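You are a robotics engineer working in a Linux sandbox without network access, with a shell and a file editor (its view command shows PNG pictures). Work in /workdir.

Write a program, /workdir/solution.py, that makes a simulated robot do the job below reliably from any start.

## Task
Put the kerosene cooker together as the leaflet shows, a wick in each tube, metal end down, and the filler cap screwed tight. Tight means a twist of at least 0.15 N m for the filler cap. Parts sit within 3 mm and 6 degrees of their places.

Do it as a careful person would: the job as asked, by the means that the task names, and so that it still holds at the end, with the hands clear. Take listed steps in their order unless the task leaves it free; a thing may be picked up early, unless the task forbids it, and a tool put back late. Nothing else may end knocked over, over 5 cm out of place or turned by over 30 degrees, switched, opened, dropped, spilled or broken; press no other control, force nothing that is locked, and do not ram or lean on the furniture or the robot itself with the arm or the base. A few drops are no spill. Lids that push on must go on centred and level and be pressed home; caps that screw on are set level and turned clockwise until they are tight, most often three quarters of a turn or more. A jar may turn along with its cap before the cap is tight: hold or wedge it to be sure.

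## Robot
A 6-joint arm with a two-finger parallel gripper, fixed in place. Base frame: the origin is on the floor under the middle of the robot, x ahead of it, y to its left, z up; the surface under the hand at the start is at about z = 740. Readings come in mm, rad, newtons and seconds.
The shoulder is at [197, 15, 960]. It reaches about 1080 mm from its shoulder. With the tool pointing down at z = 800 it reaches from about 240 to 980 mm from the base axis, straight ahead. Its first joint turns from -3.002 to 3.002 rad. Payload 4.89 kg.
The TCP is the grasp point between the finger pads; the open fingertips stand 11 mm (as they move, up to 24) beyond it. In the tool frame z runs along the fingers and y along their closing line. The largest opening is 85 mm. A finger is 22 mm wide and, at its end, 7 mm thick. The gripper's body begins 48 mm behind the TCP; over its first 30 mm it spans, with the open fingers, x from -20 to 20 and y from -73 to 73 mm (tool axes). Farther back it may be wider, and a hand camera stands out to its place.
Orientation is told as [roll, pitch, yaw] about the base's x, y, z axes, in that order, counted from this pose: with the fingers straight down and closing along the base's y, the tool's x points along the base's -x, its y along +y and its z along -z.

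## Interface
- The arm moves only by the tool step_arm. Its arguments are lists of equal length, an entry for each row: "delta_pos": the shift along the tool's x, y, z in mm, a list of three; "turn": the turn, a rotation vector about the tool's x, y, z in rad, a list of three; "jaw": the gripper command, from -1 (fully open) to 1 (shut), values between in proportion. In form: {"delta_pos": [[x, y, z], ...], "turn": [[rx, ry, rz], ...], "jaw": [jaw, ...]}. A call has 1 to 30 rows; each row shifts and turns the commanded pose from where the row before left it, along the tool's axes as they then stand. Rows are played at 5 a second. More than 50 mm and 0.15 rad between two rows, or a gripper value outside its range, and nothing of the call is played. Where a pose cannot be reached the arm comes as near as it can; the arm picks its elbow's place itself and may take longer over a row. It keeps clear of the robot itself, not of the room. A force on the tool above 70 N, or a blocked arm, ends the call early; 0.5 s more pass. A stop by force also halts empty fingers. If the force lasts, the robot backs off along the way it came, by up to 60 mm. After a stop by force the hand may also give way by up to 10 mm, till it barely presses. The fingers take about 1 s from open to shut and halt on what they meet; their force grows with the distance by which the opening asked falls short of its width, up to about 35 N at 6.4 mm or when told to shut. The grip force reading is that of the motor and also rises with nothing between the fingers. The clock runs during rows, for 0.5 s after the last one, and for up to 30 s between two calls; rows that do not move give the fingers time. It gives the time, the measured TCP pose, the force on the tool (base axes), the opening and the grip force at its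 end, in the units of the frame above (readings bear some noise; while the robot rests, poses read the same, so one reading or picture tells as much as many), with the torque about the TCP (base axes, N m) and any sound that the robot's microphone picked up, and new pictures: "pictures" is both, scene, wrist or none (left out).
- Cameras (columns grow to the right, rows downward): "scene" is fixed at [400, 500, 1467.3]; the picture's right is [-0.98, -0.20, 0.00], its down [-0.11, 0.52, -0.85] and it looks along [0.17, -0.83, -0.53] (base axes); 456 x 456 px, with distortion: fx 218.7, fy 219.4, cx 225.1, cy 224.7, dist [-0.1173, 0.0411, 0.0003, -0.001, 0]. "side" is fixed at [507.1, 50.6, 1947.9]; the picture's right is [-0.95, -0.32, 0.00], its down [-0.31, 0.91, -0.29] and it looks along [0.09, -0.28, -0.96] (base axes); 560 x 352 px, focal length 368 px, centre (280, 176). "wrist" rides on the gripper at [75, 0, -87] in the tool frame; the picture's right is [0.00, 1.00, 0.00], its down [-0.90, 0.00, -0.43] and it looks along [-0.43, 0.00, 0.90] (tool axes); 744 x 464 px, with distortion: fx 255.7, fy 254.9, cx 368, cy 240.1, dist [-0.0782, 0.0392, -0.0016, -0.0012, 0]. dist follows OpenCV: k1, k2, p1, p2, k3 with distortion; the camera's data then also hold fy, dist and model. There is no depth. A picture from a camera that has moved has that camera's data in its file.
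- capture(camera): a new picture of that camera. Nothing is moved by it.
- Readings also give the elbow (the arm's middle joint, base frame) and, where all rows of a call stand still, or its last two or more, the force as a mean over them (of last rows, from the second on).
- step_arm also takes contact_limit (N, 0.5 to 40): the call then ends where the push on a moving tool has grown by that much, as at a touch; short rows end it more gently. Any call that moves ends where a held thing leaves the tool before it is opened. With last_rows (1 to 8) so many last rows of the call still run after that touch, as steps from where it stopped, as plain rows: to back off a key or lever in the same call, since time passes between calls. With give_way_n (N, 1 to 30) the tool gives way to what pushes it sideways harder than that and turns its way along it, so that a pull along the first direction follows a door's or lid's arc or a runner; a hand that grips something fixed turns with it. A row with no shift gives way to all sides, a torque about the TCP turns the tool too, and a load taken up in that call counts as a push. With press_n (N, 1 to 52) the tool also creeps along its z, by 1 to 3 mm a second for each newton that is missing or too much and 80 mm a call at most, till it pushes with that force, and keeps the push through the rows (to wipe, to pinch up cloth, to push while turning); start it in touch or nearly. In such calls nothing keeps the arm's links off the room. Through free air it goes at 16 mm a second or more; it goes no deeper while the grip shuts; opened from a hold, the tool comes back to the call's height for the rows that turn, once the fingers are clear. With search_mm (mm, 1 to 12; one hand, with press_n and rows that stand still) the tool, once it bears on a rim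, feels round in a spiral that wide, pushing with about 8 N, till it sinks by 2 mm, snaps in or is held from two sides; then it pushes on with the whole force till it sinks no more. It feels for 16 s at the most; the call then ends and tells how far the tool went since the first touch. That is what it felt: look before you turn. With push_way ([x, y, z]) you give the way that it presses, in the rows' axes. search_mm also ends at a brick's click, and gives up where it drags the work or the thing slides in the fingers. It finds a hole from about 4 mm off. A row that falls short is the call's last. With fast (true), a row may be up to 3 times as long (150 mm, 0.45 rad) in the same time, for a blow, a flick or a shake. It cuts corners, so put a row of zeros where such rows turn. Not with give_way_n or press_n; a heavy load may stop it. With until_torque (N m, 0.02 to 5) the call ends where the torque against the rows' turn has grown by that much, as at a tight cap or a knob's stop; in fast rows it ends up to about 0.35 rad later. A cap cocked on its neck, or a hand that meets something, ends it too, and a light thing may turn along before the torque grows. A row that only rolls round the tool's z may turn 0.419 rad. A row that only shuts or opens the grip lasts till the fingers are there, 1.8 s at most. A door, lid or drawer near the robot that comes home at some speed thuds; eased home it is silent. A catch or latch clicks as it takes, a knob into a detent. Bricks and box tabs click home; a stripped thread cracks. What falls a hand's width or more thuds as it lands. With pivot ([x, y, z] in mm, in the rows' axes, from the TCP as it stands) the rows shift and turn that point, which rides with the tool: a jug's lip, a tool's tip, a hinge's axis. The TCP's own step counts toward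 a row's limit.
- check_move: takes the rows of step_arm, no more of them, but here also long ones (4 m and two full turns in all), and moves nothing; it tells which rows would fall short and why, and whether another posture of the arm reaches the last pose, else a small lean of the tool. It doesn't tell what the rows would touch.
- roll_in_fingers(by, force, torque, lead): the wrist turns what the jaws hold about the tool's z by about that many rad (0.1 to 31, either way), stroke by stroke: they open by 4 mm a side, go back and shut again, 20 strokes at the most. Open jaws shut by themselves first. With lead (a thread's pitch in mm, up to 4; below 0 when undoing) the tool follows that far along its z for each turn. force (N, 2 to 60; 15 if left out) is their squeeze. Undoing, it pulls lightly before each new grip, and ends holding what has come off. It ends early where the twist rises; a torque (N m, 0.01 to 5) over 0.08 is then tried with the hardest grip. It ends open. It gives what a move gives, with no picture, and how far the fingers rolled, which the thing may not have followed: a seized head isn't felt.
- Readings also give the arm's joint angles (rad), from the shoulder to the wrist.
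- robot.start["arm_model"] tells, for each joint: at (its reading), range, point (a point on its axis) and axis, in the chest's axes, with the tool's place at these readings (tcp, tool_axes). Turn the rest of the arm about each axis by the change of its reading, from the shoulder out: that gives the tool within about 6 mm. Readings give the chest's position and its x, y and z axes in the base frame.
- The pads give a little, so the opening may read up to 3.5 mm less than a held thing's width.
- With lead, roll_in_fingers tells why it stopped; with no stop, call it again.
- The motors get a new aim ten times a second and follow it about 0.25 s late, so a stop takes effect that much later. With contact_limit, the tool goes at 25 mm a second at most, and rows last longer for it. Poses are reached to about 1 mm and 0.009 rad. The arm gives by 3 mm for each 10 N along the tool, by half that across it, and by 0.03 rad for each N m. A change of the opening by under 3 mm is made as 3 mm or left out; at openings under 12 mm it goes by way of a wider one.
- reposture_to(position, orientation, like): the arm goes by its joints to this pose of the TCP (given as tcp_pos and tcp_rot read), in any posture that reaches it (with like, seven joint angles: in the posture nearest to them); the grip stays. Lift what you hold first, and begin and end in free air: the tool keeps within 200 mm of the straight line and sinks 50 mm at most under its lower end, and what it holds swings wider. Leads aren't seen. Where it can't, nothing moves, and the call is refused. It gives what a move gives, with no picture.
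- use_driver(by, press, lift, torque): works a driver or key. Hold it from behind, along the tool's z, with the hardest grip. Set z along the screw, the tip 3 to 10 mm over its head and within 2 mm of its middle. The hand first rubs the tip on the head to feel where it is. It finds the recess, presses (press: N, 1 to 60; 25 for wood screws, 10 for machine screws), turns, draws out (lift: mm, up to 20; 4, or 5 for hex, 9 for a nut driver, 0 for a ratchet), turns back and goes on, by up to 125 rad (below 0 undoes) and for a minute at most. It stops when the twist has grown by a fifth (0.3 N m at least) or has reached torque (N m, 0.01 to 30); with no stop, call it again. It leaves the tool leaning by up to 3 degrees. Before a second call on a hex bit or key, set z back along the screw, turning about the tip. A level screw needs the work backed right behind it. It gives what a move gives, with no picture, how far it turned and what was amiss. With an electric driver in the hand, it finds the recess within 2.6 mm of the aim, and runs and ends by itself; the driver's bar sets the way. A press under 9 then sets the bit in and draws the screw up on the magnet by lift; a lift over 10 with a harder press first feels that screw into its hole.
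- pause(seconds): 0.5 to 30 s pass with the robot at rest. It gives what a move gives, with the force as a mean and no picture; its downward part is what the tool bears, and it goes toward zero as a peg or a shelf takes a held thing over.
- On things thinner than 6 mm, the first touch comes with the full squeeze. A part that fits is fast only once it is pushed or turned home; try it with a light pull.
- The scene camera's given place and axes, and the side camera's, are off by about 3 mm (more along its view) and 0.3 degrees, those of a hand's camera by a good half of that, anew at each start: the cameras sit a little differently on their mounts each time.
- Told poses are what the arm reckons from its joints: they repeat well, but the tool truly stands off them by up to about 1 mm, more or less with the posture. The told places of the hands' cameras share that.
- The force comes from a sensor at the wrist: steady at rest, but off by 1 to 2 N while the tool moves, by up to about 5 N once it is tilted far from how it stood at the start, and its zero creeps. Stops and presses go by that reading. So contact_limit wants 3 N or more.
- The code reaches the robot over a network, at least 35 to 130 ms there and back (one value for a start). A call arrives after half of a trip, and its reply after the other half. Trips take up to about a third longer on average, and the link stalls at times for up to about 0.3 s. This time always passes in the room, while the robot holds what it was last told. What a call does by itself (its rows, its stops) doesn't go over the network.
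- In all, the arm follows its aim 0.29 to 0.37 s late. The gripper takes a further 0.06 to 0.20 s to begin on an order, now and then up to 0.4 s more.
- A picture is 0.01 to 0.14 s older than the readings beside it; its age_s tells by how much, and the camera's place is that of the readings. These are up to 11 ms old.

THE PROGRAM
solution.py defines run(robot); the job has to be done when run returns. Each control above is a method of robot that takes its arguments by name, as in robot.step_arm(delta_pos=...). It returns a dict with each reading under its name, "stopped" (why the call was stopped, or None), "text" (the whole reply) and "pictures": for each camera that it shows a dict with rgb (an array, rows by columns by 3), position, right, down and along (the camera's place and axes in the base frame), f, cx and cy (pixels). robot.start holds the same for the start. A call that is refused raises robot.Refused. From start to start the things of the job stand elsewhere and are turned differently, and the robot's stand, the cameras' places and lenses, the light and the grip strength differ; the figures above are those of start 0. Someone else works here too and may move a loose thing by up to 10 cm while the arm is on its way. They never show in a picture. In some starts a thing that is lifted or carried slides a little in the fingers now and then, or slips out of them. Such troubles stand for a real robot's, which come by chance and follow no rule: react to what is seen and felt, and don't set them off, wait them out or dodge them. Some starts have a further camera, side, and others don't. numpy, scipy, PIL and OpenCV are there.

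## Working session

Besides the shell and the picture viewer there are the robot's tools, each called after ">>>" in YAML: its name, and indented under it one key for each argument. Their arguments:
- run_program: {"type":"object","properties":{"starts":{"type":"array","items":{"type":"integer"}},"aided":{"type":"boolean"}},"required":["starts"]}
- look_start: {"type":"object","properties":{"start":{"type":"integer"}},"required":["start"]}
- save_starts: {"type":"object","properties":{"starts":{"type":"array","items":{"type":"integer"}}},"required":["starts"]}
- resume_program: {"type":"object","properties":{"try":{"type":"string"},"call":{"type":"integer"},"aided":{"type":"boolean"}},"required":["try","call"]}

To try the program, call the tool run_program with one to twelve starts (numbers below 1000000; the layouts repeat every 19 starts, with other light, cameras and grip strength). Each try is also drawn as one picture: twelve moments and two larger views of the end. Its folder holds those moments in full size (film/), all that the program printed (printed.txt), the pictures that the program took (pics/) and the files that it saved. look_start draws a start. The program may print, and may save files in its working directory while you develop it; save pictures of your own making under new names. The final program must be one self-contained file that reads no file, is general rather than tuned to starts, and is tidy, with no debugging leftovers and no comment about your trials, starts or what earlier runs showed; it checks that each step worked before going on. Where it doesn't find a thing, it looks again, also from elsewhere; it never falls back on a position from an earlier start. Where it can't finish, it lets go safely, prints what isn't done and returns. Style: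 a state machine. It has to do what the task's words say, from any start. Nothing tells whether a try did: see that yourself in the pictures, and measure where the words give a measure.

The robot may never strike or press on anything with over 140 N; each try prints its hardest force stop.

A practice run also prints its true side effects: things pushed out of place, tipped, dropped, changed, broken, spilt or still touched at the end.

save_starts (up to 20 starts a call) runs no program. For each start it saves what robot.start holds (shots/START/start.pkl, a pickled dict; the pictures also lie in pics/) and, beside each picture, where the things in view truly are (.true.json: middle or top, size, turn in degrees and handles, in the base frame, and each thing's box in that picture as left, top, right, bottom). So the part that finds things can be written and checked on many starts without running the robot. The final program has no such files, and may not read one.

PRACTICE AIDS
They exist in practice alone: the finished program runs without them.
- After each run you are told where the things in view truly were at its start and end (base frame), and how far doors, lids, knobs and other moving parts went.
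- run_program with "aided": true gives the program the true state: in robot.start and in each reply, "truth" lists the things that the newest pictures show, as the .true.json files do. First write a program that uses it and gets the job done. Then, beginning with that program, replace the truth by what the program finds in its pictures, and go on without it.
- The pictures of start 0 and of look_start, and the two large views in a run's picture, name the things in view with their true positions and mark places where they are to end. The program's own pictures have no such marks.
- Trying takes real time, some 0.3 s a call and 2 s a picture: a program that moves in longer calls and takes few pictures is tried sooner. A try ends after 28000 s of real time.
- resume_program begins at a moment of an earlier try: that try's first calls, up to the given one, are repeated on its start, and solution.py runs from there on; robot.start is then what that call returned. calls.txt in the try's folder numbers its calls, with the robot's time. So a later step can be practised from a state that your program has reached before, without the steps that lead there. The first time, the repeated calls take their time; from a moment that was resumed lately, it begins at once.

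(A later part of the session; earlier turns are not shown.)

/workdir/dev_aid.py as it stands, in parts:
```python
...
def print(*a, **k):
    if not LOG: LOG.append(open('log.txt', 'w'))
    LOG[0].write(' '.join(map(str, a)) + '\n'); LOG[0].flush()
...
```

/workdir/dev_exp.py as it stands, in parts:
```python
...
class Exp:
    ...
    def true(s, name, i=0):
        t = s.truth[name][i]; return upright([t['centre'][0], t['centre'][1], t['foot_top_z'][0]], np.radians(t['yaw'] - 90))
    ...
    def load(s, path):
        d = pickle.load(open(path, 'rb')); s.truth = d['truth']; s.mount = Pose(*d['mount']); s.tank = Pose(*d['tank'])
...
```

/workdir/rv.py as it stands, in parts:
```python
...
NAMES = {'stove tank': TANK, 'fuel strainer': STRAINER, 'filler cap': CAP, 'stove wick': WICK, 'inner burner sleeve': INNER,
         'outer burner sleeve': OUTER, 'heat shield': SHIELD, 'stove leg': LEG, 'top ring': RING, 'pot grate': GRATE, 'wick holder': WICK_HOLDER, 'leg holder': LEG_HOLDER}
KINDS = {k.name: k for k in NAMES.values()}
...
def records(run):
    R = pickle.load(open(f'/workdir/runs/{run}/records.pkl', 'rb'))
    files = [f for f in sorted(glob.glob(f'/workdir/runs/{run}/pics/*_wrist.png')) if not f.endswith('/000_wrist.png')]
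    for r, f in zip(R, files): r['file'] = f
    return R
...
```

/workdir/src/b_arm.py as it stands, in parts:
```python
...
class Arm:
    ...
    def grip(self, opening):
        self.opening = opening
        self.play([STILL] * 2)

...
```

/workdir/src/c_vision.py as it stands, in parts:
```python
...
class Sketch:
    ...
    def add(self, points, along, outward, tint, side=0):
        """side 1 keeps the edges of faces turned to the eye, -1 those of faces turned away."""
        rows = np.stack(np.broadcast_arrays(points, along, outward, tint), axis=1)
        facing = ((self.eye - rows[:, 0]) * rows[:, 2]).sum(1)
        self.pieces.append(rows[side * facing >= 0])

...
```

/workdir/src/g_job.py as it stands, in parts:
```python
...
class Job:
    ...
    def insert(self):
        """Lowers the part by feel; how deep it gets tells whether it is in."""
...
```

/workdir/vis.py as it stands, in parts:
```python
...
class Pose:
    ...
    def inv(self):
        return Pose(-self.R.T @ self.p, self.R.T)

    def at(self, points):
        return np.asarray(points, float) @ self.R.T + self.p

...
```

```bash
cd /workdir; cat src/e_bench.py src/f_search.py dev.py rv.py build.sh
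```

```text
# ---------------------------------------------------------------- the bench and moves over it

TABLE = 740.0
WRIST_RADIUS = 55.0


def spun(pose, kind):
    """The poses in which a part looks the same as in this one."""
    return [pose * upright(np.zeros(3), 2 * np.pi * k / kind.turns) for k in range(kind.turns)]


def hover_over(kind, grip):
    """How far the hand stands over its grip while it looks at the part."""
    return kind.height + 20 - grip.at(tip_reach(kind.width) * Z)[2]


class Bench:
    """Where everything stands, and the choice of grips and ways that keep clear of it."""

    def __init__(self, arm):
        self.arm, self.things, self.tank, self.table = arm, [], None, TABLE

    def others(self, thing):
        return [t for t in self.things if t is not thing and t.base is not thing]

    def loose(self, kind):
        return [t for t in self.things if t.kind is kind and t.base is not self.tank]

    def top(self, things):
        return max([t.pose.p[2] + t.kind.height for t in things] + [self.table])

    def hover(self, part, seat):
        """The height over its seat at which a part is clear of all that the tank carries."""
        top = self.top([self.tank] + self.tank.riders)
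        return max(part.kind.entry + 14, top + 10 - self.tank.pose.at(seat.p)[2])

    def gaps(self, tools, cloud, without):
        """For each tool pose, the distance of the cloud and the wrist from each thing."""
        points = np.array([tool.at(cloud) for tool in tools])
        wrists = np.array([self.arm.posture(tool)[2] for tool in tools])
        gaps = [points[..., 2].min(1) - self.table + 12]
        for thing in self.others(without):
            near = apart(points, thing.pose.p) < thing.kind.radius + 45 + 160 * thing.pose.tilt
            hand = np.full(near.shape, 45.0)
            hand[near] = from_drums(thing.pose.local(points[near]), thing.kind.drums)
            wrist = from_drums(thing.pose.local(wrists), thing.kind.drums) - WRIST_RADIUS
            gaps.append(np.minimum(hand.min(1), wrist.min(1)))
        return np.array(gaps).T

    def costs(self, tools, part, held, opening, least_rise):
        """How awkward each tool pose is, and the way up from it with the part in hand."""
        costs, hand = np.full(len(tools), np.inf), hand_points(opening)
        able = [k for k, tool in enumerate(tools)
                if self.arm.reaches(tool) and self.arm.reaches(tool.shifted(least_rise * Z))]
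        if able:
            load = np.vstack([hand, held.at(part.kind.points())])
            gaps = self.gaps([tools[k] for k in able], hand, part)
            gaps = np.minimum(gaps, self.gaps([tools[k].shifted(least_rise * Z) for k in able], hand, part))
            ways = [self.way_up(tools[k], self.safe_height(tools[k], load, part)) for k in able]
            for share in (0.15, 0.4, 0.7):
                poses = [low.shifted(share * (top.p - low.p)) for low, top in ways]
                gaps = np.minimum(gaps, self.gaps(poses, load, part))
            rolls = np.array([self.arm.posture(tools[k])[1] for k in able])
            costs[able] = (np.maximum(20 - gaps, 0) ** 2).sum(1) + 6 * rolls ** 2
        return costs

    def seat_costs(self, part, seats, held):
        """How awkward it is to set a held part into each of these seats (tank frame)."""
        kind = part.kind
        tools = [self.tank.pose * seat * held.inv() for seat in seats]
        costs = self.costs(tools, part, held, kind.release, kind.entry + 14)
        if kind is LEG:
            mouth = self.tank.pose.at(seats[0].p + (kind.entry + 1) * Z) + 12 * heading(np.arange(6.0))
            for k, tool in enumerate(tools):
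                eye = tool.at(CAMERA_IN_TOOL) + kind.entry * Z
                costs[k] += 100 * any(in_drums(t.pose.local(eye), t.pose.local(mouth), t.kind.drums).any()
                                      for t in self.others(part))
        return costs

    def choose_grip(self, part, seat):
        """The grip that best suits both places, as (cost, the part's pose for it, grip).

        Where there is none, the pose only tells whether the part itself is within reach.
        """
        kind, best = part.kind, (np.inf, None, None)
        poses, seats = spun(part.pose, kind), spun(seat, kind)
        for lean, grip in kind.grips():
            if 100 * abs(lean) < best[0]:
                take = self.costs([pose * grip for pose in poses], part, grip.inv(), kind.opening,
                                  hover_over(kind, grip))
                cost = 100 * abs(lean) + take.min() + self.seat_costs(part, seats, grip.inv()).min()
                if cost < best[0] or (best[1] is None and take.min() < np.inf):
                    best = cost, poses[take.argmin()], grip
        return best

    def free_pull(self, thing, distance):
        """A shift that brings a thing that much nearer to the robot, well clear of the others."""
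        inward = bearing(self.arm.hub - thing.pose.p)
        pulls = [distance / np.cos(a) * heading(inward + a) for a in np.linspace(-0.9, 0.9, 13)]
        points = np.vstack([t.pose.at(t.kind.points()) for t in self.others(thing)])

        def merit(pull):
            gap = min(apart(points, thing.pose.p + k * pull).min() for k in (0.5, 1)) - thing.kind.radius
            return min(gap, 40) - 0.1 * np.linalg.norm(pull)
        return max(pulls, key=merit)

    def safe_height(self, tool, cloud, without):
        """The tool's height at which the cloud passes over everything."""
        return self.top(self.others(without)) + 25 - (cloud @ tool.R.T)[:, 2].min()

    def within_reach(self, tool):
        """The tool pose, drawn in toward the robot as far as the arm's length demands."""
        inward = -heading(bearing(tool.p - self.arm.hub))
        for _ in range(30):
            excess = self.arm.posture(tool)[0] - (self.arm.length - 9)
            if excess <= 0:
                break
            tool = tool.shifted((excess + 1) * inward)
        return tool

    def way_up(self, tool, z):
        """Two waypoints from a tool pose to the height z: straight up, then inward if need be."""
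        low, top = tool, Pose([*tool.p[:2], max(z, tool.p[2])], tool.R)
        if self.arm.reaches(top, roll_spare=0):
            return top, top
        for rise in (64, 64, 64, 32, 16, 8, 4):
            if self.arm.reaches(low.shifted(rise * Z), roll_spare=0):
                low = low.shifted(rise * Z)
        return low, self.within_reach(top)


# ---------------------------------------------------------------- searching the table

CELL = 2.0


class Chart:
    """The edges that several views show, laid out on level planes over a patch of table."""

    def __init__(self, views, table, low, high):
        self.views, self.table = views, table
        self.free = [view.free_pixels() for view in views]
        axes = [a + CELL * np.arange(np.ceil((b - a) / CELL / 8) * 8) for a, b in zip(low[:2], high)]
        self.cells = np.stack(np.meshgrid(*axes, [table]), -1)[:, :, 0]
        self._planes, self._fields = {}, {}

    def _plane(self, z):
        """For each view, the colour's slopes along x and y and the view's weight in each cell."""
        if z not in self._planes:
            size, layers = self.cells.shape[1::-1], []
            knots = cv2.resize(self.cells, (size[0] // 4, size[1] // 4)) + z * Z
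            for view, free in zip(self.views, self.free):
                uv = cv2.resize(view.project(knots).astype(np.float32), size)
                rgb = cv2.GaussianBlur(view.colours(uv), (0, 0), 0.8)
                steep = ((view.camera.p - knots)[..., 2] / np.linalg.norm(view.camera.p - knots, axis=-1))
                weight = cv2.resize(steep.astype(np.float32) ** 4, size) * cv2.remap(free, uv, None, 0)
                layers.append([cv2.Sobel(rgb, -1, k, 1 - k, scale=0.25) for k in (1, 0)] + [weight])
            self._planes = {z: layers}
        return self._planes[z]

    def _field(self, z, tint):
        """Edge strength and direction as complex numbers; for ANY the angle is doubled."""
        if (z, tint) not in self._fields:
            total, weights = 0, 0.4
            for dx, dy, weight in self._plane(z):
                slope = dx + 1j * dy
                if any(tint):
                    slope = slope @ np.float32(tint)
                    total += weight * slope / (np.abs(slope) + 8)
                else:
                    total += weight * (slope ** 2).sum(-1) / ((np.abs(slope) ** 2).sum(-1) + 200)
                weights += weight
            self._fields[z, tint] = total / weights
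        return self._fields[z, tint]

    def evidence(self, thing, yaw=0.0):
        """For each cell, how well the edges agree with the thing standing there."""
        rows = thing.edges(1e5 * Z)
        rows = rows[np.abs(rows[:, 1, 2]) < 0.9]
        places, outward = ((rows[:, k, 0] + 1j * rows[:, k, 1]) * np.exp(1j * yaw) for k in (0, 2))
        half = int(np.abs(places).max() / CELL) + 2
        i, j = (np.round(part / CELL).astype(int) + half for part in (places.imag, places.real))
        keys = [(3 * round(row[0, 2] / 3), tuple(row[3])) for row in rows]
        total = 0
        for z, tint in sorted(set(keys)):
            these = np.array([key == (z, tint) for key in keys])
            kernel = np.zeros((2 * half + 1,) * 2, np.complex64)
            np.add.at(kernel, (i[these], j[these]), outward[these] ** (1 if any(tint) else 2))
            for part in (np.real, np.imag):
                total += cv2.filter2D(part(self._field(z, tint)).copy(), -1, part(kernel).copy(),
                                      borderType=cv2.BORDER_CONSTANT)
        return total / len(rows)

    def candidates(self, thing, others, count=2):
        """The likeliest poses of a thing in the room that the others leave."""
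        yaws = np.arange(0, np.pi, 0.09) if thing.kind.oblong else np.zeros(1)
        maps = np.array([self.evidence(thing, yaw) for yaw in yaws])
        best = maps.max(0)
        for other in (other for other in others if not other.base):
            best[apart(self.cells, other.pose.p) < other.kind.footing + thing.kind.footing - 8] = -1
        for _ in range(count):
            peak = np.unravel_index(best.argmax(), best.shape)
            yield best[peak], upright(self.cells[peak], yaws[maps[:, peak[0], peak[1]].argmax()])
            best[apart(self.cells, self.cells[peak]) < 20] = -1

    def find(self, thing, others):
        """The thing's pose, or None if nothing on the patch looks enough like it."""
        fits = [(evidence, self._refine(thing, pose, others))
                for evidence, pose in self.candidates(thing, others)]
        evidence, fit = max(fits, key=lambda pair: pair[0] * pair[1].quality)
        return fit.pose if evidence * fit.quality > thing.kind.likeness else None

    def _refine(self, thing, pose, others):
        kind = thing.kind
        middle = pose.at(kind.height / 2 * Z)
        views = sorted(self.views, key=lambda v: apart(v.camera.p, middle) + 400 * ~v.sees(middle))[:4]
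        if kind.turns < ROUND and not kind.oblong:
            poses = [upright(pose.p, yaw) for yaw in np.arange(0, 2 * np.pi / kind.turns, 0.05)]
            pose = max(poses, key=lambda p: scan(views[:3], thing, p, shifts(2, 2)).max())
        changes = shifts(5, 1)
        pose = pose.shifted(changes[scan(views, thing, pose, changes, others).argmax()])
        return Fit(views, thing, pose, (3, 3, 0.5, 0, 0, 0.05 * (kind.turns < ROUND)), others, (3, 2, 1.5))




import pickle, os, time, builtins
np.set_printoptions(precision=1, suppress=True, linewidth=200)
NAMES = {'stove tank': TANK, 'fuel strainer': STRAINER, 'filler cap': CAP, 'stove wick': WICK, 'inner burner sleeve': INNER,
         'outer burner sleeve': OUTER, 'heat shield': SHIELD, 'stove leg': LEG, 'top ring': RING, 'pot grate': GRATE, 'wick holder': WICK_HOLDER, 'leg holder': LEG_HOLDER}
KINDS = {k.name: k for k in NAMES.values()}
LOG = []
def note(*a):
    if not LOG: LOG.append(open('log.txt', 'w'))
    LOG[0].write(' '.join(map(str, a)) + '\n'); LOG[0].flush()
class Spy:
    def __init__(s, robot): s.r = robot; s.start = robot.start; s.n = 0; s.truth = robot.start.get('truth', []); s.t = 0; s.Refused = getattr(robot, 'Refused', Exception)
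    def __getattr__(s, k):
        def f(**kw):
            r = getattr(s.r, k)(**kw); s.n += 1; s.t = r.get('time_s', s.t)
            if k == 'capture': s.truth = r.get('truth', [])
            if r.get('stopped') and 'force on the tool changed' not in r['stopped'] and 'torque asked' not in r['stopped']: note('   ! call', s.n, k, r['stopped'][:110])
            for key in r:
                if 'sound' in key or 'heard' in key: note('   ! sound', s.n, r[key])
            return r
        return f
class Dev(Job):
    def __init__(s, robot):
        s.spy = Spy(robot); Job.__init__(s, s.spy); s.records = []
    def look(s):
        import sys
        v = Job.look(s); a = s.arm
        s.records.append(dict(n=s.spy.n, by=sys._getframe(1).f_code.co_name, pic=s.pic, tool=(a.pose.p, a.pose.R), width=a.width, truth=s.spy.truth, state=s.dump()))
        return v
    def dump(s):
        P = lambda p: None if p is None else (p.p.copy(), p.R.copy())
        T = s.bench.things; I = lambda t: T.index(t) if t in T else None
        return dict(things=[(t.kind.name, P(t.pose), P(t.seat), I(t.base)) for t in T], mount=P(s.mount), to_do=[k.name for k in s.to_do], table=s.bench.table,
                    part=I(s.part), grip=P(s.grip), held=P(s.held), seat=P(s.seat), taken_at=P(s.taken_at), misses=s.misses)
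    def restore(s, d):
        P = lambda p: None if p is None else Pose(*p)
        T = s.bench.things = [Thing(KINDS[n], P(p)) for n, p, _, _ in d['things']]
        for t, (n, p, seat, base) in zip(T, d['things']):
            if base is not None: t.put_on(T[base], P(seat)); t.pose = P(p)
            if n == 'tank': s.bench.tank = t
        for k in ('mount', 'grip', 'held', 'seat', 'taken_at'): setattr(s, k, P(d[k]))
        s.to_do = [KINDS[n] for n in d['to_do']]; s.bench.table = d['table']; s.misses = d['misses']
        s.part = None if d['part'] is None else T[d['part']]
    def nearest(s, thing, pose=None):
        c = (pose or thing.pose).at(thing.kind.height / 2 * Z)
        L = [t for t in s.spy.truth if NAMES.get(t['name']) is thing.kind]
        return min(L, key=lambda t: np.linalg.norm(t['centre'] - c)) if L else None
    def log(s, tag, fit=None, thing=None, frame=None, **kw):
        a = s.arm; out = f'{s.spy.n:4d} {s.spy.t:6.1f} {tag}'
        if fit is not None:
            R = frame.R if frame else np.eye(3)
            out += f' q {fit.quality:.2f} n {fit.count} sx {fit.spread[0]:.1f} d {(fit.pose.p - thing.pose.p) @ R} r {np.degrees(turn_vector(fit.pose.R @ thing.pose.R.T)) @ R}'
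            t = s.nearest(thing, fit.pose)
            if t: out += f" | true-fit {t['centre'] - fit.pose.at(thing.kind.height / 2 * Z)} tilt {t['tilt']} ({np.degrees(fit.pose.tilt):.1f}) z {t['foot_top_z']}"
        elif not tag.startswith(('choose', 'carry', 'found')):
            out += f" p {a.pose.p} F {a.force} w {a.width} g {a.reply['grasp_force']}"
        for k, v in kw.items(): out += f' {k} {np.round(v, 2) if not isinstance(v, (str, bool)) else v}'
        note(out)
    def save(s):
        for r in s.records: r['pic'] = {k: v for k, v in r['pic'].items() if k != 'rgb'}
        pickle.dump(s.records, open('records.pkl', 'wb'))
_picture = Arm.picture
def _keep(arm):
    Dev.pic = _picture(arm); return Dev.pic
Arm.picture = _keep
def run(robot):
    j = Dev(robot)
    try: j.run()
    finally: j.save()
# offline helpers on old records, with the new vision code (vis.py)
import pickle, glob, json, time
from vis import *
np.set_printoptions(precision=2, suppress=True, linewidth=200)
NAMES = {'stove tank': TANK, 'fuel strainer': STRAINER, 'filler cap': CAP, 'stove wick': WICK, 'inner burner sleeve': INNER,
         'outer burner sleeve': OUTER, 'heat shield': SHIELD, 'stove leg': LEG, 'top ring': RING, 'pot grate': GRATE, 'wick holder': WICK_HOLDER, 'leg holder': LEG_HOLDER}
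KINDS = {k.name: k for k in NAMES.values()}
def true_pose(t): return upright([t['centre'][0], t['centre'][1], t['foot_top_z'][0]], np.radians(t['yaw'] - (0 if t['name'] == 'wick holder' else 90)))
def records(run):
    R = pickle.load(open(f'/workdir/runs/{run}/records.pkl', 'rb'))
    files = [f for f in sorted(glob.glob(f'/workdir/runs/{run}/pics/*_wrist.png')) if not f.endswith('/000_wrist.png')]
    for r, f in zip(R, files): r['file'] = f
    return R
def view_of(r, mount=None):
    pic = dict(r['pic'], rgb=cv2.imread(r['file'])[..., ::-1].copy())
    return View(pic, mount or Pose(*r['state']['mount']), Pose(*r['tool']), r['width'])
def draw(view, items, scale=2, box=None, gain=1.3):
    im = (255 * (view.rgb[..., ::-1] / 255) ** (1 / gain)).astype(np.uint8); im = cv2.resize(im, None, fx=scale, fy=scale, interpolation=cv2.INTER_CUBIC)
    for thing, pose, blockers in items:
        e = Edges(view, thing, pose, blockers)
        if len(e.uv):
            off, w = e.search(1.5)
            for uv, o, k in zip(e.uv, off, w):
                cv2.circle(im, tuple(((uv + .5) * scale).astype(int)), 1, (0, 255, 0) if k > .5 and abs(o) < .9 else (255, 0, 255), -1)
    if box: im = im[max(int(box[1] * scale), 0):int(box[3] * scale), max(int(box[0] * scale), 0):int(box[2] * scale)]
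    return im
def sheet(ims, cols, out='/tmp/a.png'):
    h = max(i.shape[0] for i in ims); w = max(i.shape[1] for i in ims)
    ims = [cv2.copyMakeBorder(i, 0, h - i.shape[0], 0, w - i.shape[1], 0) for i in ims]
    while len(ims) % cols: ims.append(np.zeros_like(ims[0]))
    cv2.imwrite(out, np.vstack([np.hstack(ims[i:i + cols]) for i in range(0, len(ims), cols)]))
def stocked(kind):
    t = Thing(kind)
    for seat in STORES.get(kind, (None, []))[1]: Thing(STORES[kind][0]).put_on(t, seat)
    return t
SURVEYS = ['011_start%d' % k for k in (0, 1, 2, 4, 5, 6)] + ['010_start8', '010_start17'] + ['012_start%d' % k for k in (3, 7, 9, 10, 11, 12, 13, 14, 15, 16, 18)]
#!/bin/bash
cd /workdir; cat src/[a-z]_*.py "$@" > solution.py; python3 -c "import solution"
```

```bash
cd /workdir; for d in runs/013_*; do echo "== $d"; grep -E '!!|! call' $d/log.txt | cut -c1-200 | head -30; done
```

```text
== runs/013_start1
  43  104.2 !! the strainer did not go in p [ 742.1 -323.5  877.3] F [0.  0.3 0.7] w 23.6 g 42.3
  51  129.7 !! the strainer did not go in p [ 743.3 -323.1  876.9] F [-1.2  2.3  7.4] w 23.6 g 43.0
  58  137.8 !! the strainer did not go in p [ 740.3 -321.7  877.2] F [ 0.7 -0.5  0.6] w 23.6 g 42.4
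  65  146.0 !! the strainer did not go in p [ 745.  -326.1  877.3] F [0.2 0.1 1.4] w 23.6 g 42.4
  71  153.0 !! the strainer did not go in p [ 744.1 -322.7  877.2] F [0.1 0.2 1. ] w 23.6 g 42.6
  78  161.0 !! the strainer did not go in p [ 741.8 -327.   877.6] F [0.2 0.2 0.6] w 23.6 g 42.7
  85  169.0 !! the strainer did not go in p [ 738.6 -322.8  877.6] F [-0.2 -0.1  0.8] w 23.6 g 43.1
  93  178.5 !! the strainer did not go in p [ 747.9 -329.   877. ] F [0.7 0.1 0.3] w 23.6 g 43.1
== runs/013_start10
  90  262.7 !! not seated p [ 690.4 -325.5  906.9] F [ 0.  -1.2 -0.2] w 44.4 g 0.0
 238  554.6 !! not seated p [ 765.5 -387.2  977.2] F [ 0.2 -0.5 -0.8] w 68.8 g 0.1
 251  583.4 !! the tank was not where it was seen p [ 722.4 -404.5 1011.3] F [ 0.2 -0.4 -1.6] w 3.9 g 21.2
 378  851.0 !! the fingers missed the top ring p [970.3 -36.  800.4] F [ 0.  -0.1 -1.1] w 63.9 g 0.1
   ! call 393 step_arm stopped in row 1: the held thing left the tool; the commanded pose is now the measured one
 395  889.1 !! the fingers missed the top ring p [948.5 -69.5 799.6] F [ 0.5 -0.8 -0.6] w 63.9 g 0.0
 409  925.4 !! the fingers missed the top ring p [960.2 -86.4 799.5] F [ 0.4  0.  -0.8] w 63.9 g 0.0
 423  960.9 !! the fingers missed the top ring p [ 947.6 -125.   798.7] F [ 0.3  0.  -0.4] w 64.9 g 0.0
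 437 1000.3 !! the fingers missed the top ring p [ 944.3 -199.1  799.3] F [ 0.1 -0.7 -0.1] w 63.9 g 0.0
 443 1010.7 !! the top ring is out of reach p [ 894.4 -168.7 1040.2] F [-0.3 -0.4 -0.9] w 63.9 g 0.1
   ! call 445 step_arm stopped in row 22: the arm was blocked (forearm on something outside); the commanded pose is now the measured 
 451 1038.8 !! the top ring is out of reach p [ 896.3 -167.5 1038.7] F [ 0.5 -0.9 -0.4] w 0.0 g 19.3
   ! call 453 step_arm stopped in row 23: the arm was blocked (forearm on something outside); the commanded pose is now the measured 
 459 1066.2 !! the top ring is out of reach p [ 896.  -168.3 1037.8] F [-0.1 -0.5 -0.6] w 0.0 g 19.7
   ! call 461 step_arm stopped in row 22: the arm was blocked (forearm on something outside); the commanded pose is now the measured 
 467 1093.5 !! the top ring is out of reach p [ 895.9 -167.4 1037.8] F [-0.1 -0.5 -0.3] w 0.0 g 18.4
   ! call 469 step_arm stopped in row 23: the arm was blocked (forearm on something outside); the commanded pose is now the measured 
 475 1120.8 !! the top ring is out of reach p [ 896.7 -167.1 1038.2] F [ 0.1 -0.5 -0.6] w 0.0 g 19.6
   ! call 477 step_arm stopped in row 23: the arm was blocked (forearm on something outside); the commanded pose is now the measured 
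 483 1148.1 !! the top ring is out of reach p [ 895.4 -167.4 1037.8] F [-0.7 -0.8 -0.2] w 0.0 g 20.0
== runs/013_start12
   ! call 71 roll_in_fingers the grip shut on nothing
   ! call 72 roll_in_fingers the jaws are shut, and hold nothing
== runs/013_start13
  49  120.3 !! the filler cap was not where it was seen p [ 607.  -203.8  801.6] F [-0.1  0.2  0.1] w 52.0 g 0.0
  87  250.8 !! not seated p [ 726.9 -228.9  908.5] F [-0.1  0.2  0.1] w 43.7 g 0.0
 241  547.8 !! the tank was not where it was seen p [ 774.3 -329.6 1015. ] F [ 0.3  0.6 -1. ] w 3.9 g 35.8
 275  622.0 !! the outer sleeve did not go in p [ 782.2 -331.9  931.2] F [-2.   1.1  1.8] w 3.9 g 35.0
   ! call 285 step_arm stopped in row 3: it sank and bears again, or is held from two sides; the commanded pose is now the measured o
 285  655.1 !! the outer sleeve did not go in p [ 781.1 -332.3  930.4] F [1.7 0.  0.9] w 3.9 g 35.8
 294  672.0 !! the outer sleeve did not go in p [ 778.3 -331.1  936.6] F [ 1.  -0.2 -1. ] w 3.9 g 35.5
 303  689.3 !! the outer sleeve did not go in p [ 782.9 -333.4  930.5] F [-0.1  0.4  0.3] w 3.9 g 35.6
 312  706.9 !! the outer sleeve did not go in p [ 782.5 -331.4  930.6] F [-1.5 -1.9  1.3] w 3.9 g 35.7
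 412  892.5 !! the tank was not where it was seen p [ 694.8 -325.   953.6] F [-0.6  0.2 -1.4] w 14.0 g 38.7
 469 1019.0 !! the fingers missed the top ring p [ 960.3 -137.8  802.1] F [-0.1  0.4 -0.6] w 63.9 g 0.0
 475 1029.3 !! the top ring is out of reach p [ 905.7  -95.8 1041.9] F [-0.8 -0.2 -0.2] w 63.9 g 0.1
   ! call 477 step_arm stopped in row 21: the arm was blocked (forearm on something outside); the commanded pose is now the measured 
 483 1057.2 !! the top ring is out of reach p [ 905.4  -86.7 1042.6] F [ 0.2  0.3 -0.8] w 0.0 g 28.1
   ! call 485 step_arm stopped in row 22: the arm was blocked (forearm on something outside); the commanded pose is now the measured 
 491 1084.8 !! the top ring is out of reach p [ 905.8  -86.1 1042.8] F [0.  0.1 0.1] w 0.0 g 28.0
   ! call 493 step_arm stopped in row 22: the arm was blocked (forearm on something outside); the commanded pose is now the measured 
 499 1112.1 !! the top ring is out of reach p [ 905.7  -86.2 1041.8] F [0.1 0.3 0. ] w 0.0 g 28.7
   ! call 501 step_arm stopped in row 22: the arm was blocked (forearm on something outside); the commanded pose is now the measured 
 507 1139.5 !! the top ring is out of reach p [ 905.8  -86.3 1042. ] F [-0.1  0.1 -0.7] w 0.0 g 27.9
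   ! call 509 step_arm stopped in row 22: the arm was blocked (forearm on something outside); the commanded pose is now the measured 
 515 1166.9 !! the top ring is out of reach p [ 905.8  -86.6 1042.5] F [-0.1  0.5 -0.4] w 0.0 g 28.3
   ! call 517 step_arm stopped in row 22: the arm was blocked (forearm on something outside); the commanded pose is now the measured 
 523 1194.5 !! the top ring is out of reach p [ 905.8  -86.6 1042. ] F [0.2 0.5 0.1] w 0.0 g 28.7
   ! call 525 step_arm stopped in row 22: the arm was blocked (forearm on something outside); the commanded pose is now the measured 
 531 1222.1 !! the top ring is out of reach p [ 906.5  -86.5 1042.4] F [ 0.4 -0.2 -0.9] w 0.0 g 27.5
   ! call 533 step_arm stopped in row 22: the arm was blocked (forearm on something outside); the commanded pose is now the measured 
 539 1249.5 !! the top ring is out of reach p [ 906.   -85.6 1042.5] F [-0.1  0.2 -0.5] w 0.0 g 28.2
   ! call 541 step_arm stopped in row 22: the arm was blocked (forearm on something outside); the commanded pose is now the measured 
 547 1276.9 !! the top ring is out of reach p [ 905.5  -86.3 1042. ] F [ 0.5  0.4 -0.2] w 0.0 g 28.2
== runs/013_start16
 107  284.0 !! the wick did not go in p [ 853.9 -331.1  911.3] F [ 0.3 -0.2  1.4] w 9.9 g 42.9
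 222  495.3 !! not seated p [ 799.7 -298.9  917.3] F [ 0.  -0.1  0.4] w 18.5 g 0.0
 240  530.8 !! the inner sleeve did not sit straight p [ 835.6 -296.6  912. ] F [-0.7  0.4  0.3] w 56.1 g 41.4
 242  533.1 !! the tank was not where it was seen p [ 835.9 -296.6  948.7] F [-0.2  0.1 -0.4] w 56.1 g 41.5
   ! call 285 step_arm stopped in row 4: the held thing left the tool; the commanded pose is now the measured one
 285  623.4 !! the outer sleeve slipped out p [ 542.8 -354.4  986.5] F [-0.7  0.5  0. ] w 0.0 g 32.5
 336  723.6 !! the heat shield did not go in p [ 865.  -239.9  938.9] F [-0.1  0.3  1.2] w 3.6 g 39.2
 417  892.5 !! the top ring is out of reach p [ 744.  -353.2  997.2] F [-0.6 -0.4 -0.1] w 23.8 g 0.0
 428  925.4 !! the top ring is out of reach p [ 910.2  -64.7 1038.8] F [-0.3  0.4  0.7] w 0.0 g 35.0
   ! call 432 step_arm stopped in row 6: the force on the tool passed its limit at 70 N (the readings are from after the stop); the c
 439  957.0 !! the top ring is out of reach p [ 907.6  -63.  1039.7] F [-0.3  0.2  0.1] w 0.0 g 34.3
 450  989.8 !! the top ring is out of reach p [ 906.7  -63.3 1039.7] F [-0.4  0.5  0.3] w 0.0 g 35.0
   ! call 454 step_arm stopped in row 6: the force on the tool passed its limit at 70 N (the readings are from after the stop); the c
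 461 1021.4 !! the top ring is out of reach p [ 908.1  -63.  1039.2] F [-0.5  0.4  0. ] w 0.0 g 34.6
 472 1054.3 !! the top ring is out of reach p [ 908.1  -63.4 1039.3] F [0.  0.7 0.4] w 0.0 g 34.6
   ! call 476 step_arm stopped in row 6: the force on the tool passed its limit at 70 N (the readings are from after the stop); the c
 483 1086.1 !! the top ring is out of reach p [ 909.5  -62.9 1039.7] F [-0.6  0.4  0.2] w 0.0 g 34.2
   ! call 487 step_arm stopped in row 8: the force on the tool passed its limit at 70 N (the readings are from after the stop); the c
 494 1117.9 !! the top ring is out of reach p [ 908.8  -63.2 1039.6] F [-0.3  0.5  0.3] w 0.0 g 35.1
   ! call 498 step_arm stopped in row 7: the force on the tool passed its limit at 70 N (the readings are from after the stop); the c
 505 1149.8 !! the top ring is out of reach p [ 908.7  -63.8 1039.3] F [-0.5  0.6  0.2] w 0.0 g 34.7
 516 1183.0 !! the top ring is out of reach p [ 908.5  -63.4 1038.8] F [-0.5  0.4  0.1] w 0.0 g 34.4
   ! call 520 step_arm stopped in row 7: the force on the tool passed its limit at 70 N (the readings are from after the stop); the c
 527 1214.7 !! the top ring is out of reach p [ 909.   -64.5 1038.9] F [-0.6  0.4  0.3] w 0.0 g 34.5
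== runs/013_start3
   ! call 228 step_arm stopped in row 5: the held thing left the tool; the commanded pose is now the measured one
 228  508.1 !! the outer sleeve slipped out p [ 392.3 -321.2 1026.1] F [-0.3  0.2  0.4] w 0.0 g 16.2
 248  548.8 !! the tank was not where it was seen p [ 726.5 -209.7 1014.1] F [0.1 0.  0. ] w 4.0 g 17.1
 280  619.8 !! the outer sleeve did not go in p [ 700.3 -178.5  932.6] F [0.8 0.5 1. ] w 4.0 g 16.8
 293  658.0 !! the outer sleeve did not go in p [ 699.  -177.7  931.6] F [-0.4  1.6  7.1] w 4.0 g 16.6
 301  673.8 !! the outer sleeve did not go in p [ 699.  -177.1  938.4] F [ 0.7 -0.2  1.6] w 4.0 g 16.6
 308  689.2 !! the outer sleeve did not go in p [ 705.  -178.6  932.9] F [0.  0.9 0.3] w 4.0 g 16.5
 318  707.9 !! the outer sleeve did not go in p [ 703.2 -174.   931.3] F [ 0.8 -0.5  1.6] w 4.0 g 16.9
 325  723.2 !! the outer sleeve did not go in p [ 701.5 -176.8  931.6] F [-0.2  0.5  1. ] w 4.0 g 17.4
 333  739.1 !! the outer sleeve did not go in p [ 697.9 -173.9  937.1] F [-0.3  0.7 -0.2] w 4.0 g 17.0
 341  755.8 !! the outer sleeve did not go in p [ 704.4 -176.   931.8] F [-0.3  1.   0.9] w 4.0 g 16.5
== runs/013_start5
 228  509.5 !! the inner sleeve did not sit straight p [ 711.5 -202.1  911.6] F [0.3 0.1 0.7] w 55.5 g 41.4
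 235  517.1 !! the tank was not where it was seen p [ 711.1 -201.6  937.5] F [-0.4 -0.5 -0.9] w 55.5 g 41.2
 394  838.2 !! the top ring did not sit straight p [ 788.9 -152.8  961.3] F [-0.2  0.3 -1.6] w 49.5 g 41.0
 402  845.9 !! the tank was not where it was seen p [ 788.1 -153.6  974.1] F [-0.3  0.  -2.4] w 49.5 g 40.5
== runs/013_start7
 232  511.3 !! the tank was not where it was seen p [ 802.7 -137.8 1007.2] F [-0.3 -0.7  0.3] w 4.1 g 16.5
 287  630.1 !! the heat shield did not go in p [ 826.6 -129.4  932.9] F [ 0.  -0.5  1.4] w 3.6 g 16.8
 297  665.2 !! the heat shield did not go in p [ 827.3 -128.1  933.1] F [-0.9  0.3  7.8] w 4.1 g 16.8
 310  687.0 !! the heat shield did not go in p [ 826.3 -129.1  933.2] F [-0.1  0.2  2. ] w 3.6 g 16.3
 319  704.6 !! the heat shield did not go in p [ 829.8 -131.3  933.2] F [0.4 0.1 0.9] w 3.6 g 16.7
 414  888.3 !! the tank was not where it was seen p [788.4 -92.1 978.4] F [-0.2 -0.5 -1.6] w 49.6 g 19.4
 463 1037.2 !! the hand met something p [793.6 -55.7 977. ] F [ 0.1 -0.4 -1.5] w 49.6 g 19.2
 489 1118.4 !! the hand met something p [794.9 -56.  976.6] F [ 0.5 -1.8 -1.7] w 49.6 g 19.0
 515 1200.6 !! the hand met something p [795.  -57.4 975.6] F [-0.9 -1.1 -0.2] w 49.6 g 19.0
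 541 1281.3 !! the hand met something p [795.4 -59.2 975.2] F [ 0.1 -0.9  0.1] w 49.6 g 19.2
 567 1360.7 !! the hand met something p [795.8 -59.3 975.3] F [-0.2 -0.7  2.6] w 49.6 g 19.5
 593 1442.2 !! the hand met something p [795.3 -60.2 974.7] F [ 0.3 -0.6  4.5] w 49.6 g 19.0
 619 1524.5 !! the hand met something p [796.2 -61.2 974. ] F [-0.7 -0.7  4.3] w 49.6 g 18.9
 668 1675.2 !! the hand met something p [799.5  -2.2 971.8] F [-0.2 -0.1  3.2] w 49.6 g 18.9
 694 1754.2 !! the hand met something p [799.8  -3.1 969.7] F [-0.5  0.5  3.1] w 49.6 g 18.4
 720 1834.8 !! the hand met something p [800.3  -4.2 968.9] F [-0.3  0.   2.8] w 49.6 g 18.9
```

```bash
cd /workdir; sed -n 1,45p runs/013_start1/log.txt | cut -c1-220; echo; sed -n 26,60p runs/013_start12/log.txt | cut -c1-220
```

```text
  27   51.9 calibrate q 0.86 n 2645 sx 0.1 d [ 1.1  1.1 -0.1] r [0.  0.1 0. ] | true-fit [ 1.8 -0.7 -0.7] tilt 0 (0.1) z [740.0, 843.0]
  27   51.9 found top ring at [932.2 -98.6 741.1]
  27   51.9 found wick holder at [ 568.8 -165.2  740.9]
  27   51.9 found leg holder at [800.8  44.6 740.5]
  27   51.9 found heat shield at [ 310.8 -555.   739.8]
  27   51.9 found grate at [ 438.9 -734.9  740.2]
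  27   51.9 found outer sleeve at [ 395.1 -410.1  740.3]
  27   51.9 found inner sleeve at [ 463.  -498.4  738.5]
  27   51.9 found filler cap at [ 481.5 -349.8  740.3]
  27   51.9 found strainer at [ 282.9 -422.6  740.4]
  27   51.9 choose strainer cost 258.14 lean 0.0 roll -0.85
  30   80.8 locate q 0.39 n 51 sx 0.4 d [ 0.2  0.3 -0. ] r [ 0. -0. -0.] | true-fit [ 0.9 -0.8 -0.9] tilt 0 (0.0) z [740.0, 769.0]
  34   86.3 down p [ 283.7 -422.5  787. ] F [0.3 0.3 0.6] w 42.0 g 0.1 err [ 0.6 -0.3 -0.2]
  35   88.0 shut p [ 283.7 -422.5  786.9] F [0.2 0.6 0.4] w 24.0 g 43.5
  36   89.6 carry cost 239.98 roll -0.03
  39   98.7 in hand q 0.33 n 40 sx 0.6 d [-8.9 -0.3 -0.2] r [ 0.3 -0.2  0.1] | true-fit [-5.5  3.1  9.5] tilt 1 (0.7) z [863.0, 892.0]
  39   98.7 tank q 0.63 n 406 sx 0.1 d [ 0.2 -0.1  0. ] r [-0.  0.  0.] | true-fit [ 1.8 -0.7 -0.7] tilt 0 (0.0) z [740.0, 843.0]
  41  100.4 in hand q 0.26 n 40 sx 0.6 d [ 0.7  0.2 -0.2] r [ 0.3 -0.3 -0.2] | true-fit [-4.8  2.5  8.4] tilt 1 (0.5) z [854.0, 883.0]
  41  100.4 tank q 0.61 n 364 sx 0.1 d [-0.1 -0.1  0. ] r [-0.  0.  0.] | true-fit [ 1.8 -0.6 -0.7] tilt 0 (0.0) z [740.0, 843.0]
  42  102.9 lowered p [ 742.1 -323.6  877.4] F [-0.1  0.1  0.9] w 23.6 g 42.7 off [-0.1 -0.5 16.8]
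  43  104.2 lowered p [ 742.1 -323.5  877.3] F [0.  0.3 0.7] w 23.6 g 42.3 off [-0.  -0.5 16.7]
  43  104.2 !! the strainer did not go in p [ 742.1 -323.5  877.3] F [0.  0.3 0.7] w 23.6 g 42.3
  45  105.9 in hand q 0.29 n 41 sx 0.6 d [ 0.   0.  -0.2] r [ 0.4 -0.2 -0.2] | true-fit [-6.   3.7  8.8] tilt 1 (0.6) z [863.0, 893.0]
  45  105.9 tank q 0.61 n 383 sx 0.1 d [ 0.2 -0.2 -0. ] r [-0.  0. -0.] | true-fit [ 1.6 -0.4 -0.7] tilt 0 (0.0) z [740.0, 843.0]
  47  107.5 in hand q 0.27 n 40 sx 0.6 d [ 1.2  0.2 -0.2] r [ 0.3 -0.3 -0.2] | true-fit [-5.   2.1  8.2] tilt 1 (0.5) z [854.0, 883.0]
  47  107.5 tank q 0.61 n 368 sx 0.1 d [-0.3  0.3  0. ] r [-0.   0.   0.1] | true-fit [ 1.9 -0.7 -0.7] tilt 0 (0.0) z [740.0, 843.0]
  49  111.1 lowered p [ 742.1 -323.2  877.5] F [0.3 0.6 0.6] w 23.6 g 43.3 off [-0.  -0.3 16.9]
  50  112.4 lowered p [ 742.1 -323.2  877.5] F [0.1 0.1 0.9] w 23.6 g 43.0 off [ 0.1 -0.3 16.9]
  51  129.7 searched p [ 743.3 -323.1  876.9] F [-1.2  2.3  7.4] w 23.6 g 43.0 off [ 0.8  0.4 16.3] text None
  51  129.7 !! the strainer did not go in p [ 743.3 -323.1  876.9] F [-1.2  2.3  7.4] w 23.6 g 43.0
  53  131.4 in hand q 0.36 n 40 sx 0.6 d [-0.1 -0.2 -0.1] r [ 0.4 -0.2  0. ] | true-fit [-5.8  3.9  9.6] tilt 0 (0.5) z [859.0, 888.0]
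  53  131.4 tank q 0.61 n 378 sx 0.1 d [-0.2 -0.2  0. ] r [-0.  0. -0.] | true-fit [ 2.1 -0.5 -0.7] tilt 0 (0.0) z [740.0, 843.0]
  56  134.1 in hand q 0.30 n 40 sx 0.6 d [ 0.3 -0.1 -0.1] r [ 0.3 -0.2 -0.1] | true-fit [-5.8  3.   9.2] tilt 1 (0.3) z [853.0, 883.0]
  56  134.1 tank q 0.52 n 360 sx 0.1 d [ 0.2  0.2 -0. ] r [-0.  0.  0.] | true-fit [ 1.9 -0.7 -0.7] tilt 0 (0.0) z [740.0, 843.0]
  57  136.4 lowered p [ 740.3 -321.7  877.2] F [ 0.5 -0.2  0.2] w 23.6 g 43.1 off [-2.8  0.2 16.8]
  58  137.8 lowered p [ 740.3 -321.7  877.2] F [ 0.7 -0.5  0.6] w 23.6 g 42.4 off [-2.8  0.2 16.8]
  58  137.8 !! the strainer did not go in p [ 740.3 -321.7  877.2] F [ 0.7 -0.5  0.6] w 23.6 g 42.4
  60  139.5 in hand q 0.33 n 40 sx 0.6 d [-0.3 -0.1 -0.1] r [ 0.5 -0.2 -0.1] | true-fit [-5.7  3.6  8.8] tilt 1 (0.8) z [862.0, 892.0]
  60  139.5 tank q 0.66 n 375 sx 0.1 d [ 0.1 -0.1 -0. ] r [-0.  0. -0.] | true-fit [ 1.8 -0.6 -0.7] tilt 0 (0.0) z [740.0, 843.0]
  62  141.1 in hand q 0.33 n 40 sx 0.6 d [ 0.5 -0.2 -0.1] r [ 0.5 -0.2 -0. ] | true-fit [-5.5  3.5  8.9] tilt 2 (0.5) z [853.0, 883.0]
  62  141.1 tank q 0.63 n 374 sx 0.1 d [ 0.  0. -0.] r [-0.  0.  0.] | true-fit [ 1.8 -0.6 -0.7] tilt 0 (0.0) z [740.0, 843.0]
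  64  144.6 lowered p [ 745.  -326.   877.4] F [0.4 0.1 0.9] w 23.6 g 42.9 off [ 2.7 -0.1 17.2]
  65  146.0 lowered p [ 745.  -326.1  877.3] F [0.2 0.1 1.4] w 23.6 g 42.4 off [ 2.9 -0.1 17.1]
  65  146.0 !! the strainer did not go in p [ 745.  -326.1  877.3] F [0.2 0.1 1.4] w 23.6 g 42.4
  67  147.7 in hand q 0.37 n 40 sx 0.6 d [-0.1 -0.2 -0.1] r [ 0.5 -0.3 -0. ] | true-fit [-5.3  3.4  8.8] tilt 2 (0.6) z [862.0, 892.0]

  55  124.4 down p [ 498.2 -271.   764.8] F [ 0.4 -0.1  0. ] w 51.8 g 0.1 err [0.  0.6 0.7]
  56  126.0 shut p [ 498.2 -270.9  765. ] F [0.1 0.3 0.7] w 34.6 g 24.6
  57  127.5 carry cost 0.04 roll -2.66
  61  139.5 in hand q 0.55 n 40 sx 0.6 d [-7.3 -1.4  0.2] r [1.  0.1 0.8] | true-fit [ 2.9 -7.4  8.8] tilt 2 (0.8) z [862.0, 880.0]
  61  139.5 tank q 0.51 n 363 sx 0.1 d [-0.3  0.  -0. ] r [-0.   0.  -0.1] | true-fit [-0.5 -1.8  2.3] tilt 0 (0.0) z [740.0, 843.0]
  63  141.1 in hand q 0.55 n 40 sx 0.6 d [ 0.3 -0.5  0.1] r [0.3 0.  0.3] | true-fit [ 2.8 -7.6  9.2] tilt 3 (0.2) z [853.0, 871.0]
  63  141.1 tank q 0.56 n 322 sx 0.1 d [0.2 0.4 0. ] r [-0. -0.  0.] | true-fit [-0.7 -2.2  2.3] tilt 0 (0.0) z [740.0, 843.0]
  65  144.4 lowered p [ 825.2 -225.2  863.2] F [0.2 0.1 1.1] w 34.6 g 25.4 off [-0.1 -0.6  1.8]
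  66  144.4 in hand q 0.55 n 40 sx 0.6 d [-0.3  0.3 -0.1] r [-0.1 -0.  -0.2] | true-fit [ 2.8 -7.6  9. ] tilt 3 (0.2) z [842.0, 861.0]
  66  144.4 tank q 0.48 n 306 sx 0.1 d [-0.3 -0.4  0. ] r [-0.   0.  -0.1] | true-fit [-0.4 -1.8  2.3] tilt 0 (0.0) z [740.0, 843.0]
  66  144.4 confirm p [ 825.2 -225.2  863.2] F [0.2 0.1 1.1] w 34.6 g 25.4 off [ 0.5 -0.7  1.8] tilt 0.16
  69  200.5 rolled p [ 819.8 -220.3  862.7] F [0.4 0.1 0.2] w 38.4 g 0.0 rolled 16.0 text None
  70  279.6 rolled p [ 820.8 -220.   864. ] F [0.9 0.7 0.2] w 36.5 g 0.1 rolled 32.01 text None
   ! call 71 roll_in_fingers the grip shut on nothing
  71  312.2 rolled p [ 819.9 -223.7  866.7] F [0.7 0.1 0.4] w 0.0 g 20.3 rolled 37.42 text the grip shut on nothing
   ! call 72 roll_in_fingers the jaws are shut, and hold nothing
  72  314.4 rolled p [ 819.9 -223.7  866.7] F [ 0.5 -0.1  0.3] w 0.0 g 20.1 rolled 37.42 text the jaws are shut, and hold nothing
```

```bash
cd /workdir; cat build_v.sh; ./build_v.sh; cat > /tmp/sl.py <<'EOF'
import sys; sys.path.insert(0,'/workdir')
from rv import *
for run in sorted(glob.glob('/workdir/runs/013_*')):
    run=run.split('/')[-1]
    R=records(run)
    last=None
    for r in R:
        s=r['state']
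        if s['held'] is None or s['part'] is None: last=None; continue
        kind=KINDS[s['things'][s['part']][0]]
        tool=Pose(*r['tool']); grip=Pose(*s['grip'])
        nominal=tool*grip.inv()
        c=nominal.at(kind.height/2*Z)
        L=[t for t in r['truth'] if NAMES.get(t['name']) is kind]
        if not L: continue
        t=min(L,key=lambda t:np.linalg.norm(t['centre']-c))
        d=(np.array(t['centre'])-c)@tool.R
        if np.linalg.norm(d)>60: continue
        if (last is None and (np.linalg.norm(d)>3.2 or t['tilt']>2)) or (last is not None and np.linalg.norm(d-last)>2.5):
            print(run,r['n'],r['by'],kind.name,'d(tool)',d,'tilt',t['tilt'],'first' if last is None else 'later')
        last=d
EOF
python3 /tmp/sl.py
```

```text
#!/bin/bash
cd /workdir; cat src/[abcdf]_*.py > vis.py; python3 -c "import vis"
013_start1 39 aim strainer d(tool) [-1.98 -0.77 -9.95] tilt 1 first
013_start10 299 aim heat shield d(tool) [1.01 0.52 3.8 ] tilt 0 first
013_start12 37 aim strainer d(tool) [-0.04 -1.33 -3.64] tilt 1 first
013_start12 61 aim filler cap d(tool) [-0.21  0.8  -7.74] tilt 2 first
013_start13 218 aim inner sleeve d(tool) [-3.02 -0.39  2.47] tilt 0 first
013_start13 249 look_from outer sleeve d(tool) [-0.05 -1.29  9.8 ] tilt 1 later
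013_start13 406 aim leg d(tool) [-1.13  0.31  4.11] tilt 0 first
013_start16 233 aim inner sleeve d(tool) [-2.32 -0.15 -2.39] tilt 0 first
013_start16 327 aim heat shield d(tool) [-0.85  1.09  7.97] tilt 1 first
013_start3 37 aim strainer d(tool) [ 1.25 -0.35  3.46] tilt 0 first
013_start3 110 aim wick d(tool) [0.53 0.43 3.3 ] tilt 1 first
013_start3 164 aim wick d(tool) [ 0.65 -0.13  3.3 ] tilt 0 first
013_start3 186 aim wick d(tool) [1.34 0.01 3.49] tilt 2 first
013_start3 245 aim outer sleeve d(tool) [0.59 1.27 5.86] tilt 1 first
013_start3 273 aim outer sleeve d(tool) [ 0.55  3.07 13.87] tilt 5 later
013_start3 282 aim outer sleeve d(tool) [-0.52  1.83 11.74] tilt 2 later
013_start5 222 aim inner sleeve d(tool) [ 1.38 -0.23 -3.31] tilt 0 first
013_start7 38 aim strainer d(tool) [ 0.24  1.   -3.04] tilt 0 first
013_start7 62 aim filler cap d(tool) [-0.1  -0.25 -4.94] tilt 0 first
013_start7 87 aim wick d(tool) [ 2.48  0.31 -4.42] tilt 0 first
013_start7 108 aim wick d(tool) [ 1.06 -0.11 -3.79] tilt 0 first
013_start7 127 aim wick d(tool) [ 1.45  0.99 -4.81] tilt 1 first
013_start7 149 aim wick d(tool) [ 0.63  0.86 -3.59] tilt 1 first
013_start7 170 aim wick d(tool) [ 1.02  0.1  -4.8 ] tilt 0 first
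013_start7 188 aim wick d(tool) [ 1.32  0.42 -4.3 ] tilt 0 first
013_start7 208 aim inner sleeve d(tool) [-0.64  0.5  -6.2 ] tilt 1 first
013_start7 230 aim outer sleeve d(tool) [-0.44  1.74 -3.25] tilt 0 first
013_start7 278 aim heat shield d(tool) [-0.3   2.03 -3.88] tilt 1 first
013_start7 344 aim leg d(tool) [ 1.54  0.4  -3.99] tilt 1 first
013_start7 387 aim leg d(tool) [ 2.16 -0.41 -3.98] tilt 0 first
```

```bash
cd /workdir; grep -h calibrate runs/013_*/log.txt | cut -c1-160; python3 - <<'EOF'
import glob,json,pickle
zs=set()
for f in glob.glob('/workdir/shots/*/pics/*.true.json'):
    d=json.load(open(f))
    L=d if isinstance(d,list) else d.get('things',d)
    for t in L:
        if t['name']=='stove tank': zs.add(tuple(t['foot_top_z']))
print(zs, len(glob.glob('/workdir/shots/*')))
import numpy as np
for run in sorted(glob.glob('/workdir/runs/013_*')):
    R=pickle.load(open(run+'/records.pkl','rb')); s=R[-1]['state']
    print(run[-8:], np.round(s['mount'][0],1), round(s['table'],1))
EOF
```

```text
  27   51.9 calibrate q 0.86 n 2645 sx 0.1 d [ 1.1  1.1 -0.1] r [0.  0.1 0. ] | true-fit [ 1.8 -0.7 -0.7] tilt 0 (0.1) z [740.0, 843.0]
  27   53.0 calibrate q 0.89 n 2642 sx 0.1 d [ 0.9 -0.4 -0.1] r [0.1 0.1 0. ] | true-fit [ 0.7 -0.4 -1.1] tilt 0 (0.1) z [740.0, 843.0]
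  27   51.5 calibrate q 0.92 n 2652 sx 0.1 d [-1.7  1.8  0.2] r [-0.1 -0.  -0.1] | true-fit [-1.3 -1.7  2.3] tilt 0 (0.1) z [740.0, 843.0]
  27   53.6 calibrate q 0.90 n 2631 sx 0.1 d [2.4 0.4 0.1] r [ 0.  -0.1 -0.1] | true-fit [ 0.7  0.7 -2.7] tilt 0 (0.1) z [740.0, 843.0]
  27   53.7 calibrate q 0.92 n 2619 sx 0.1 d [0.3 2.7 0.2] r [ 0.   0.  -0.1] | true-fit [ 1.  -1.2 -0.9] tilt 0 (0.0) z [740.0, 843.0]
  27   51.6 calibrate q 0.96 n 2609 sx 0.1 d [3.8 3.7 0.2] r [0.1 0.  0.1] | true-fit [-0.5  0.3 -3.6] tilt 0 (0.1) z [740.0, 843.0]
  27   53.4 calibrate q 0.90 n 2621 sx 0.1 d [-0.5  0.9  0.1] r [ 0.1  0.1 -0.1] | true-fit [-0.7  0.8  0.5] tilt 0 (0.1) z [740.0, 843.0]
  27   54.0 calibrate q 0.93 n 2631 sx 0.1 d [-0.1  2.2  0.1] r [-0.1  0.1 -0. ] | true-fit [-0.5  0.9  3. ] tilt 0 (0.1) z [740.0, 843.0]
{(740.0, 843.0)} 19
3_start1 [ 1.4 -0.4 -0.4] 740.2
_start10 [-1.   1.6  0.3] 740.6
_start12 [-0.4 -2.1 -0.4] 737.2
_start13 [-0.1  0.8 -0. ] 742.2
_start16 [ 1.  -1.1 -0.3] 740.4
3_start3 [ 3.4 -0.2  0.5] 743.1
3_start5 [ 0.7 -0.9 -0.4] 739.0
3_start7 [ 0.8 -1.8 -0.8] 736.5
```

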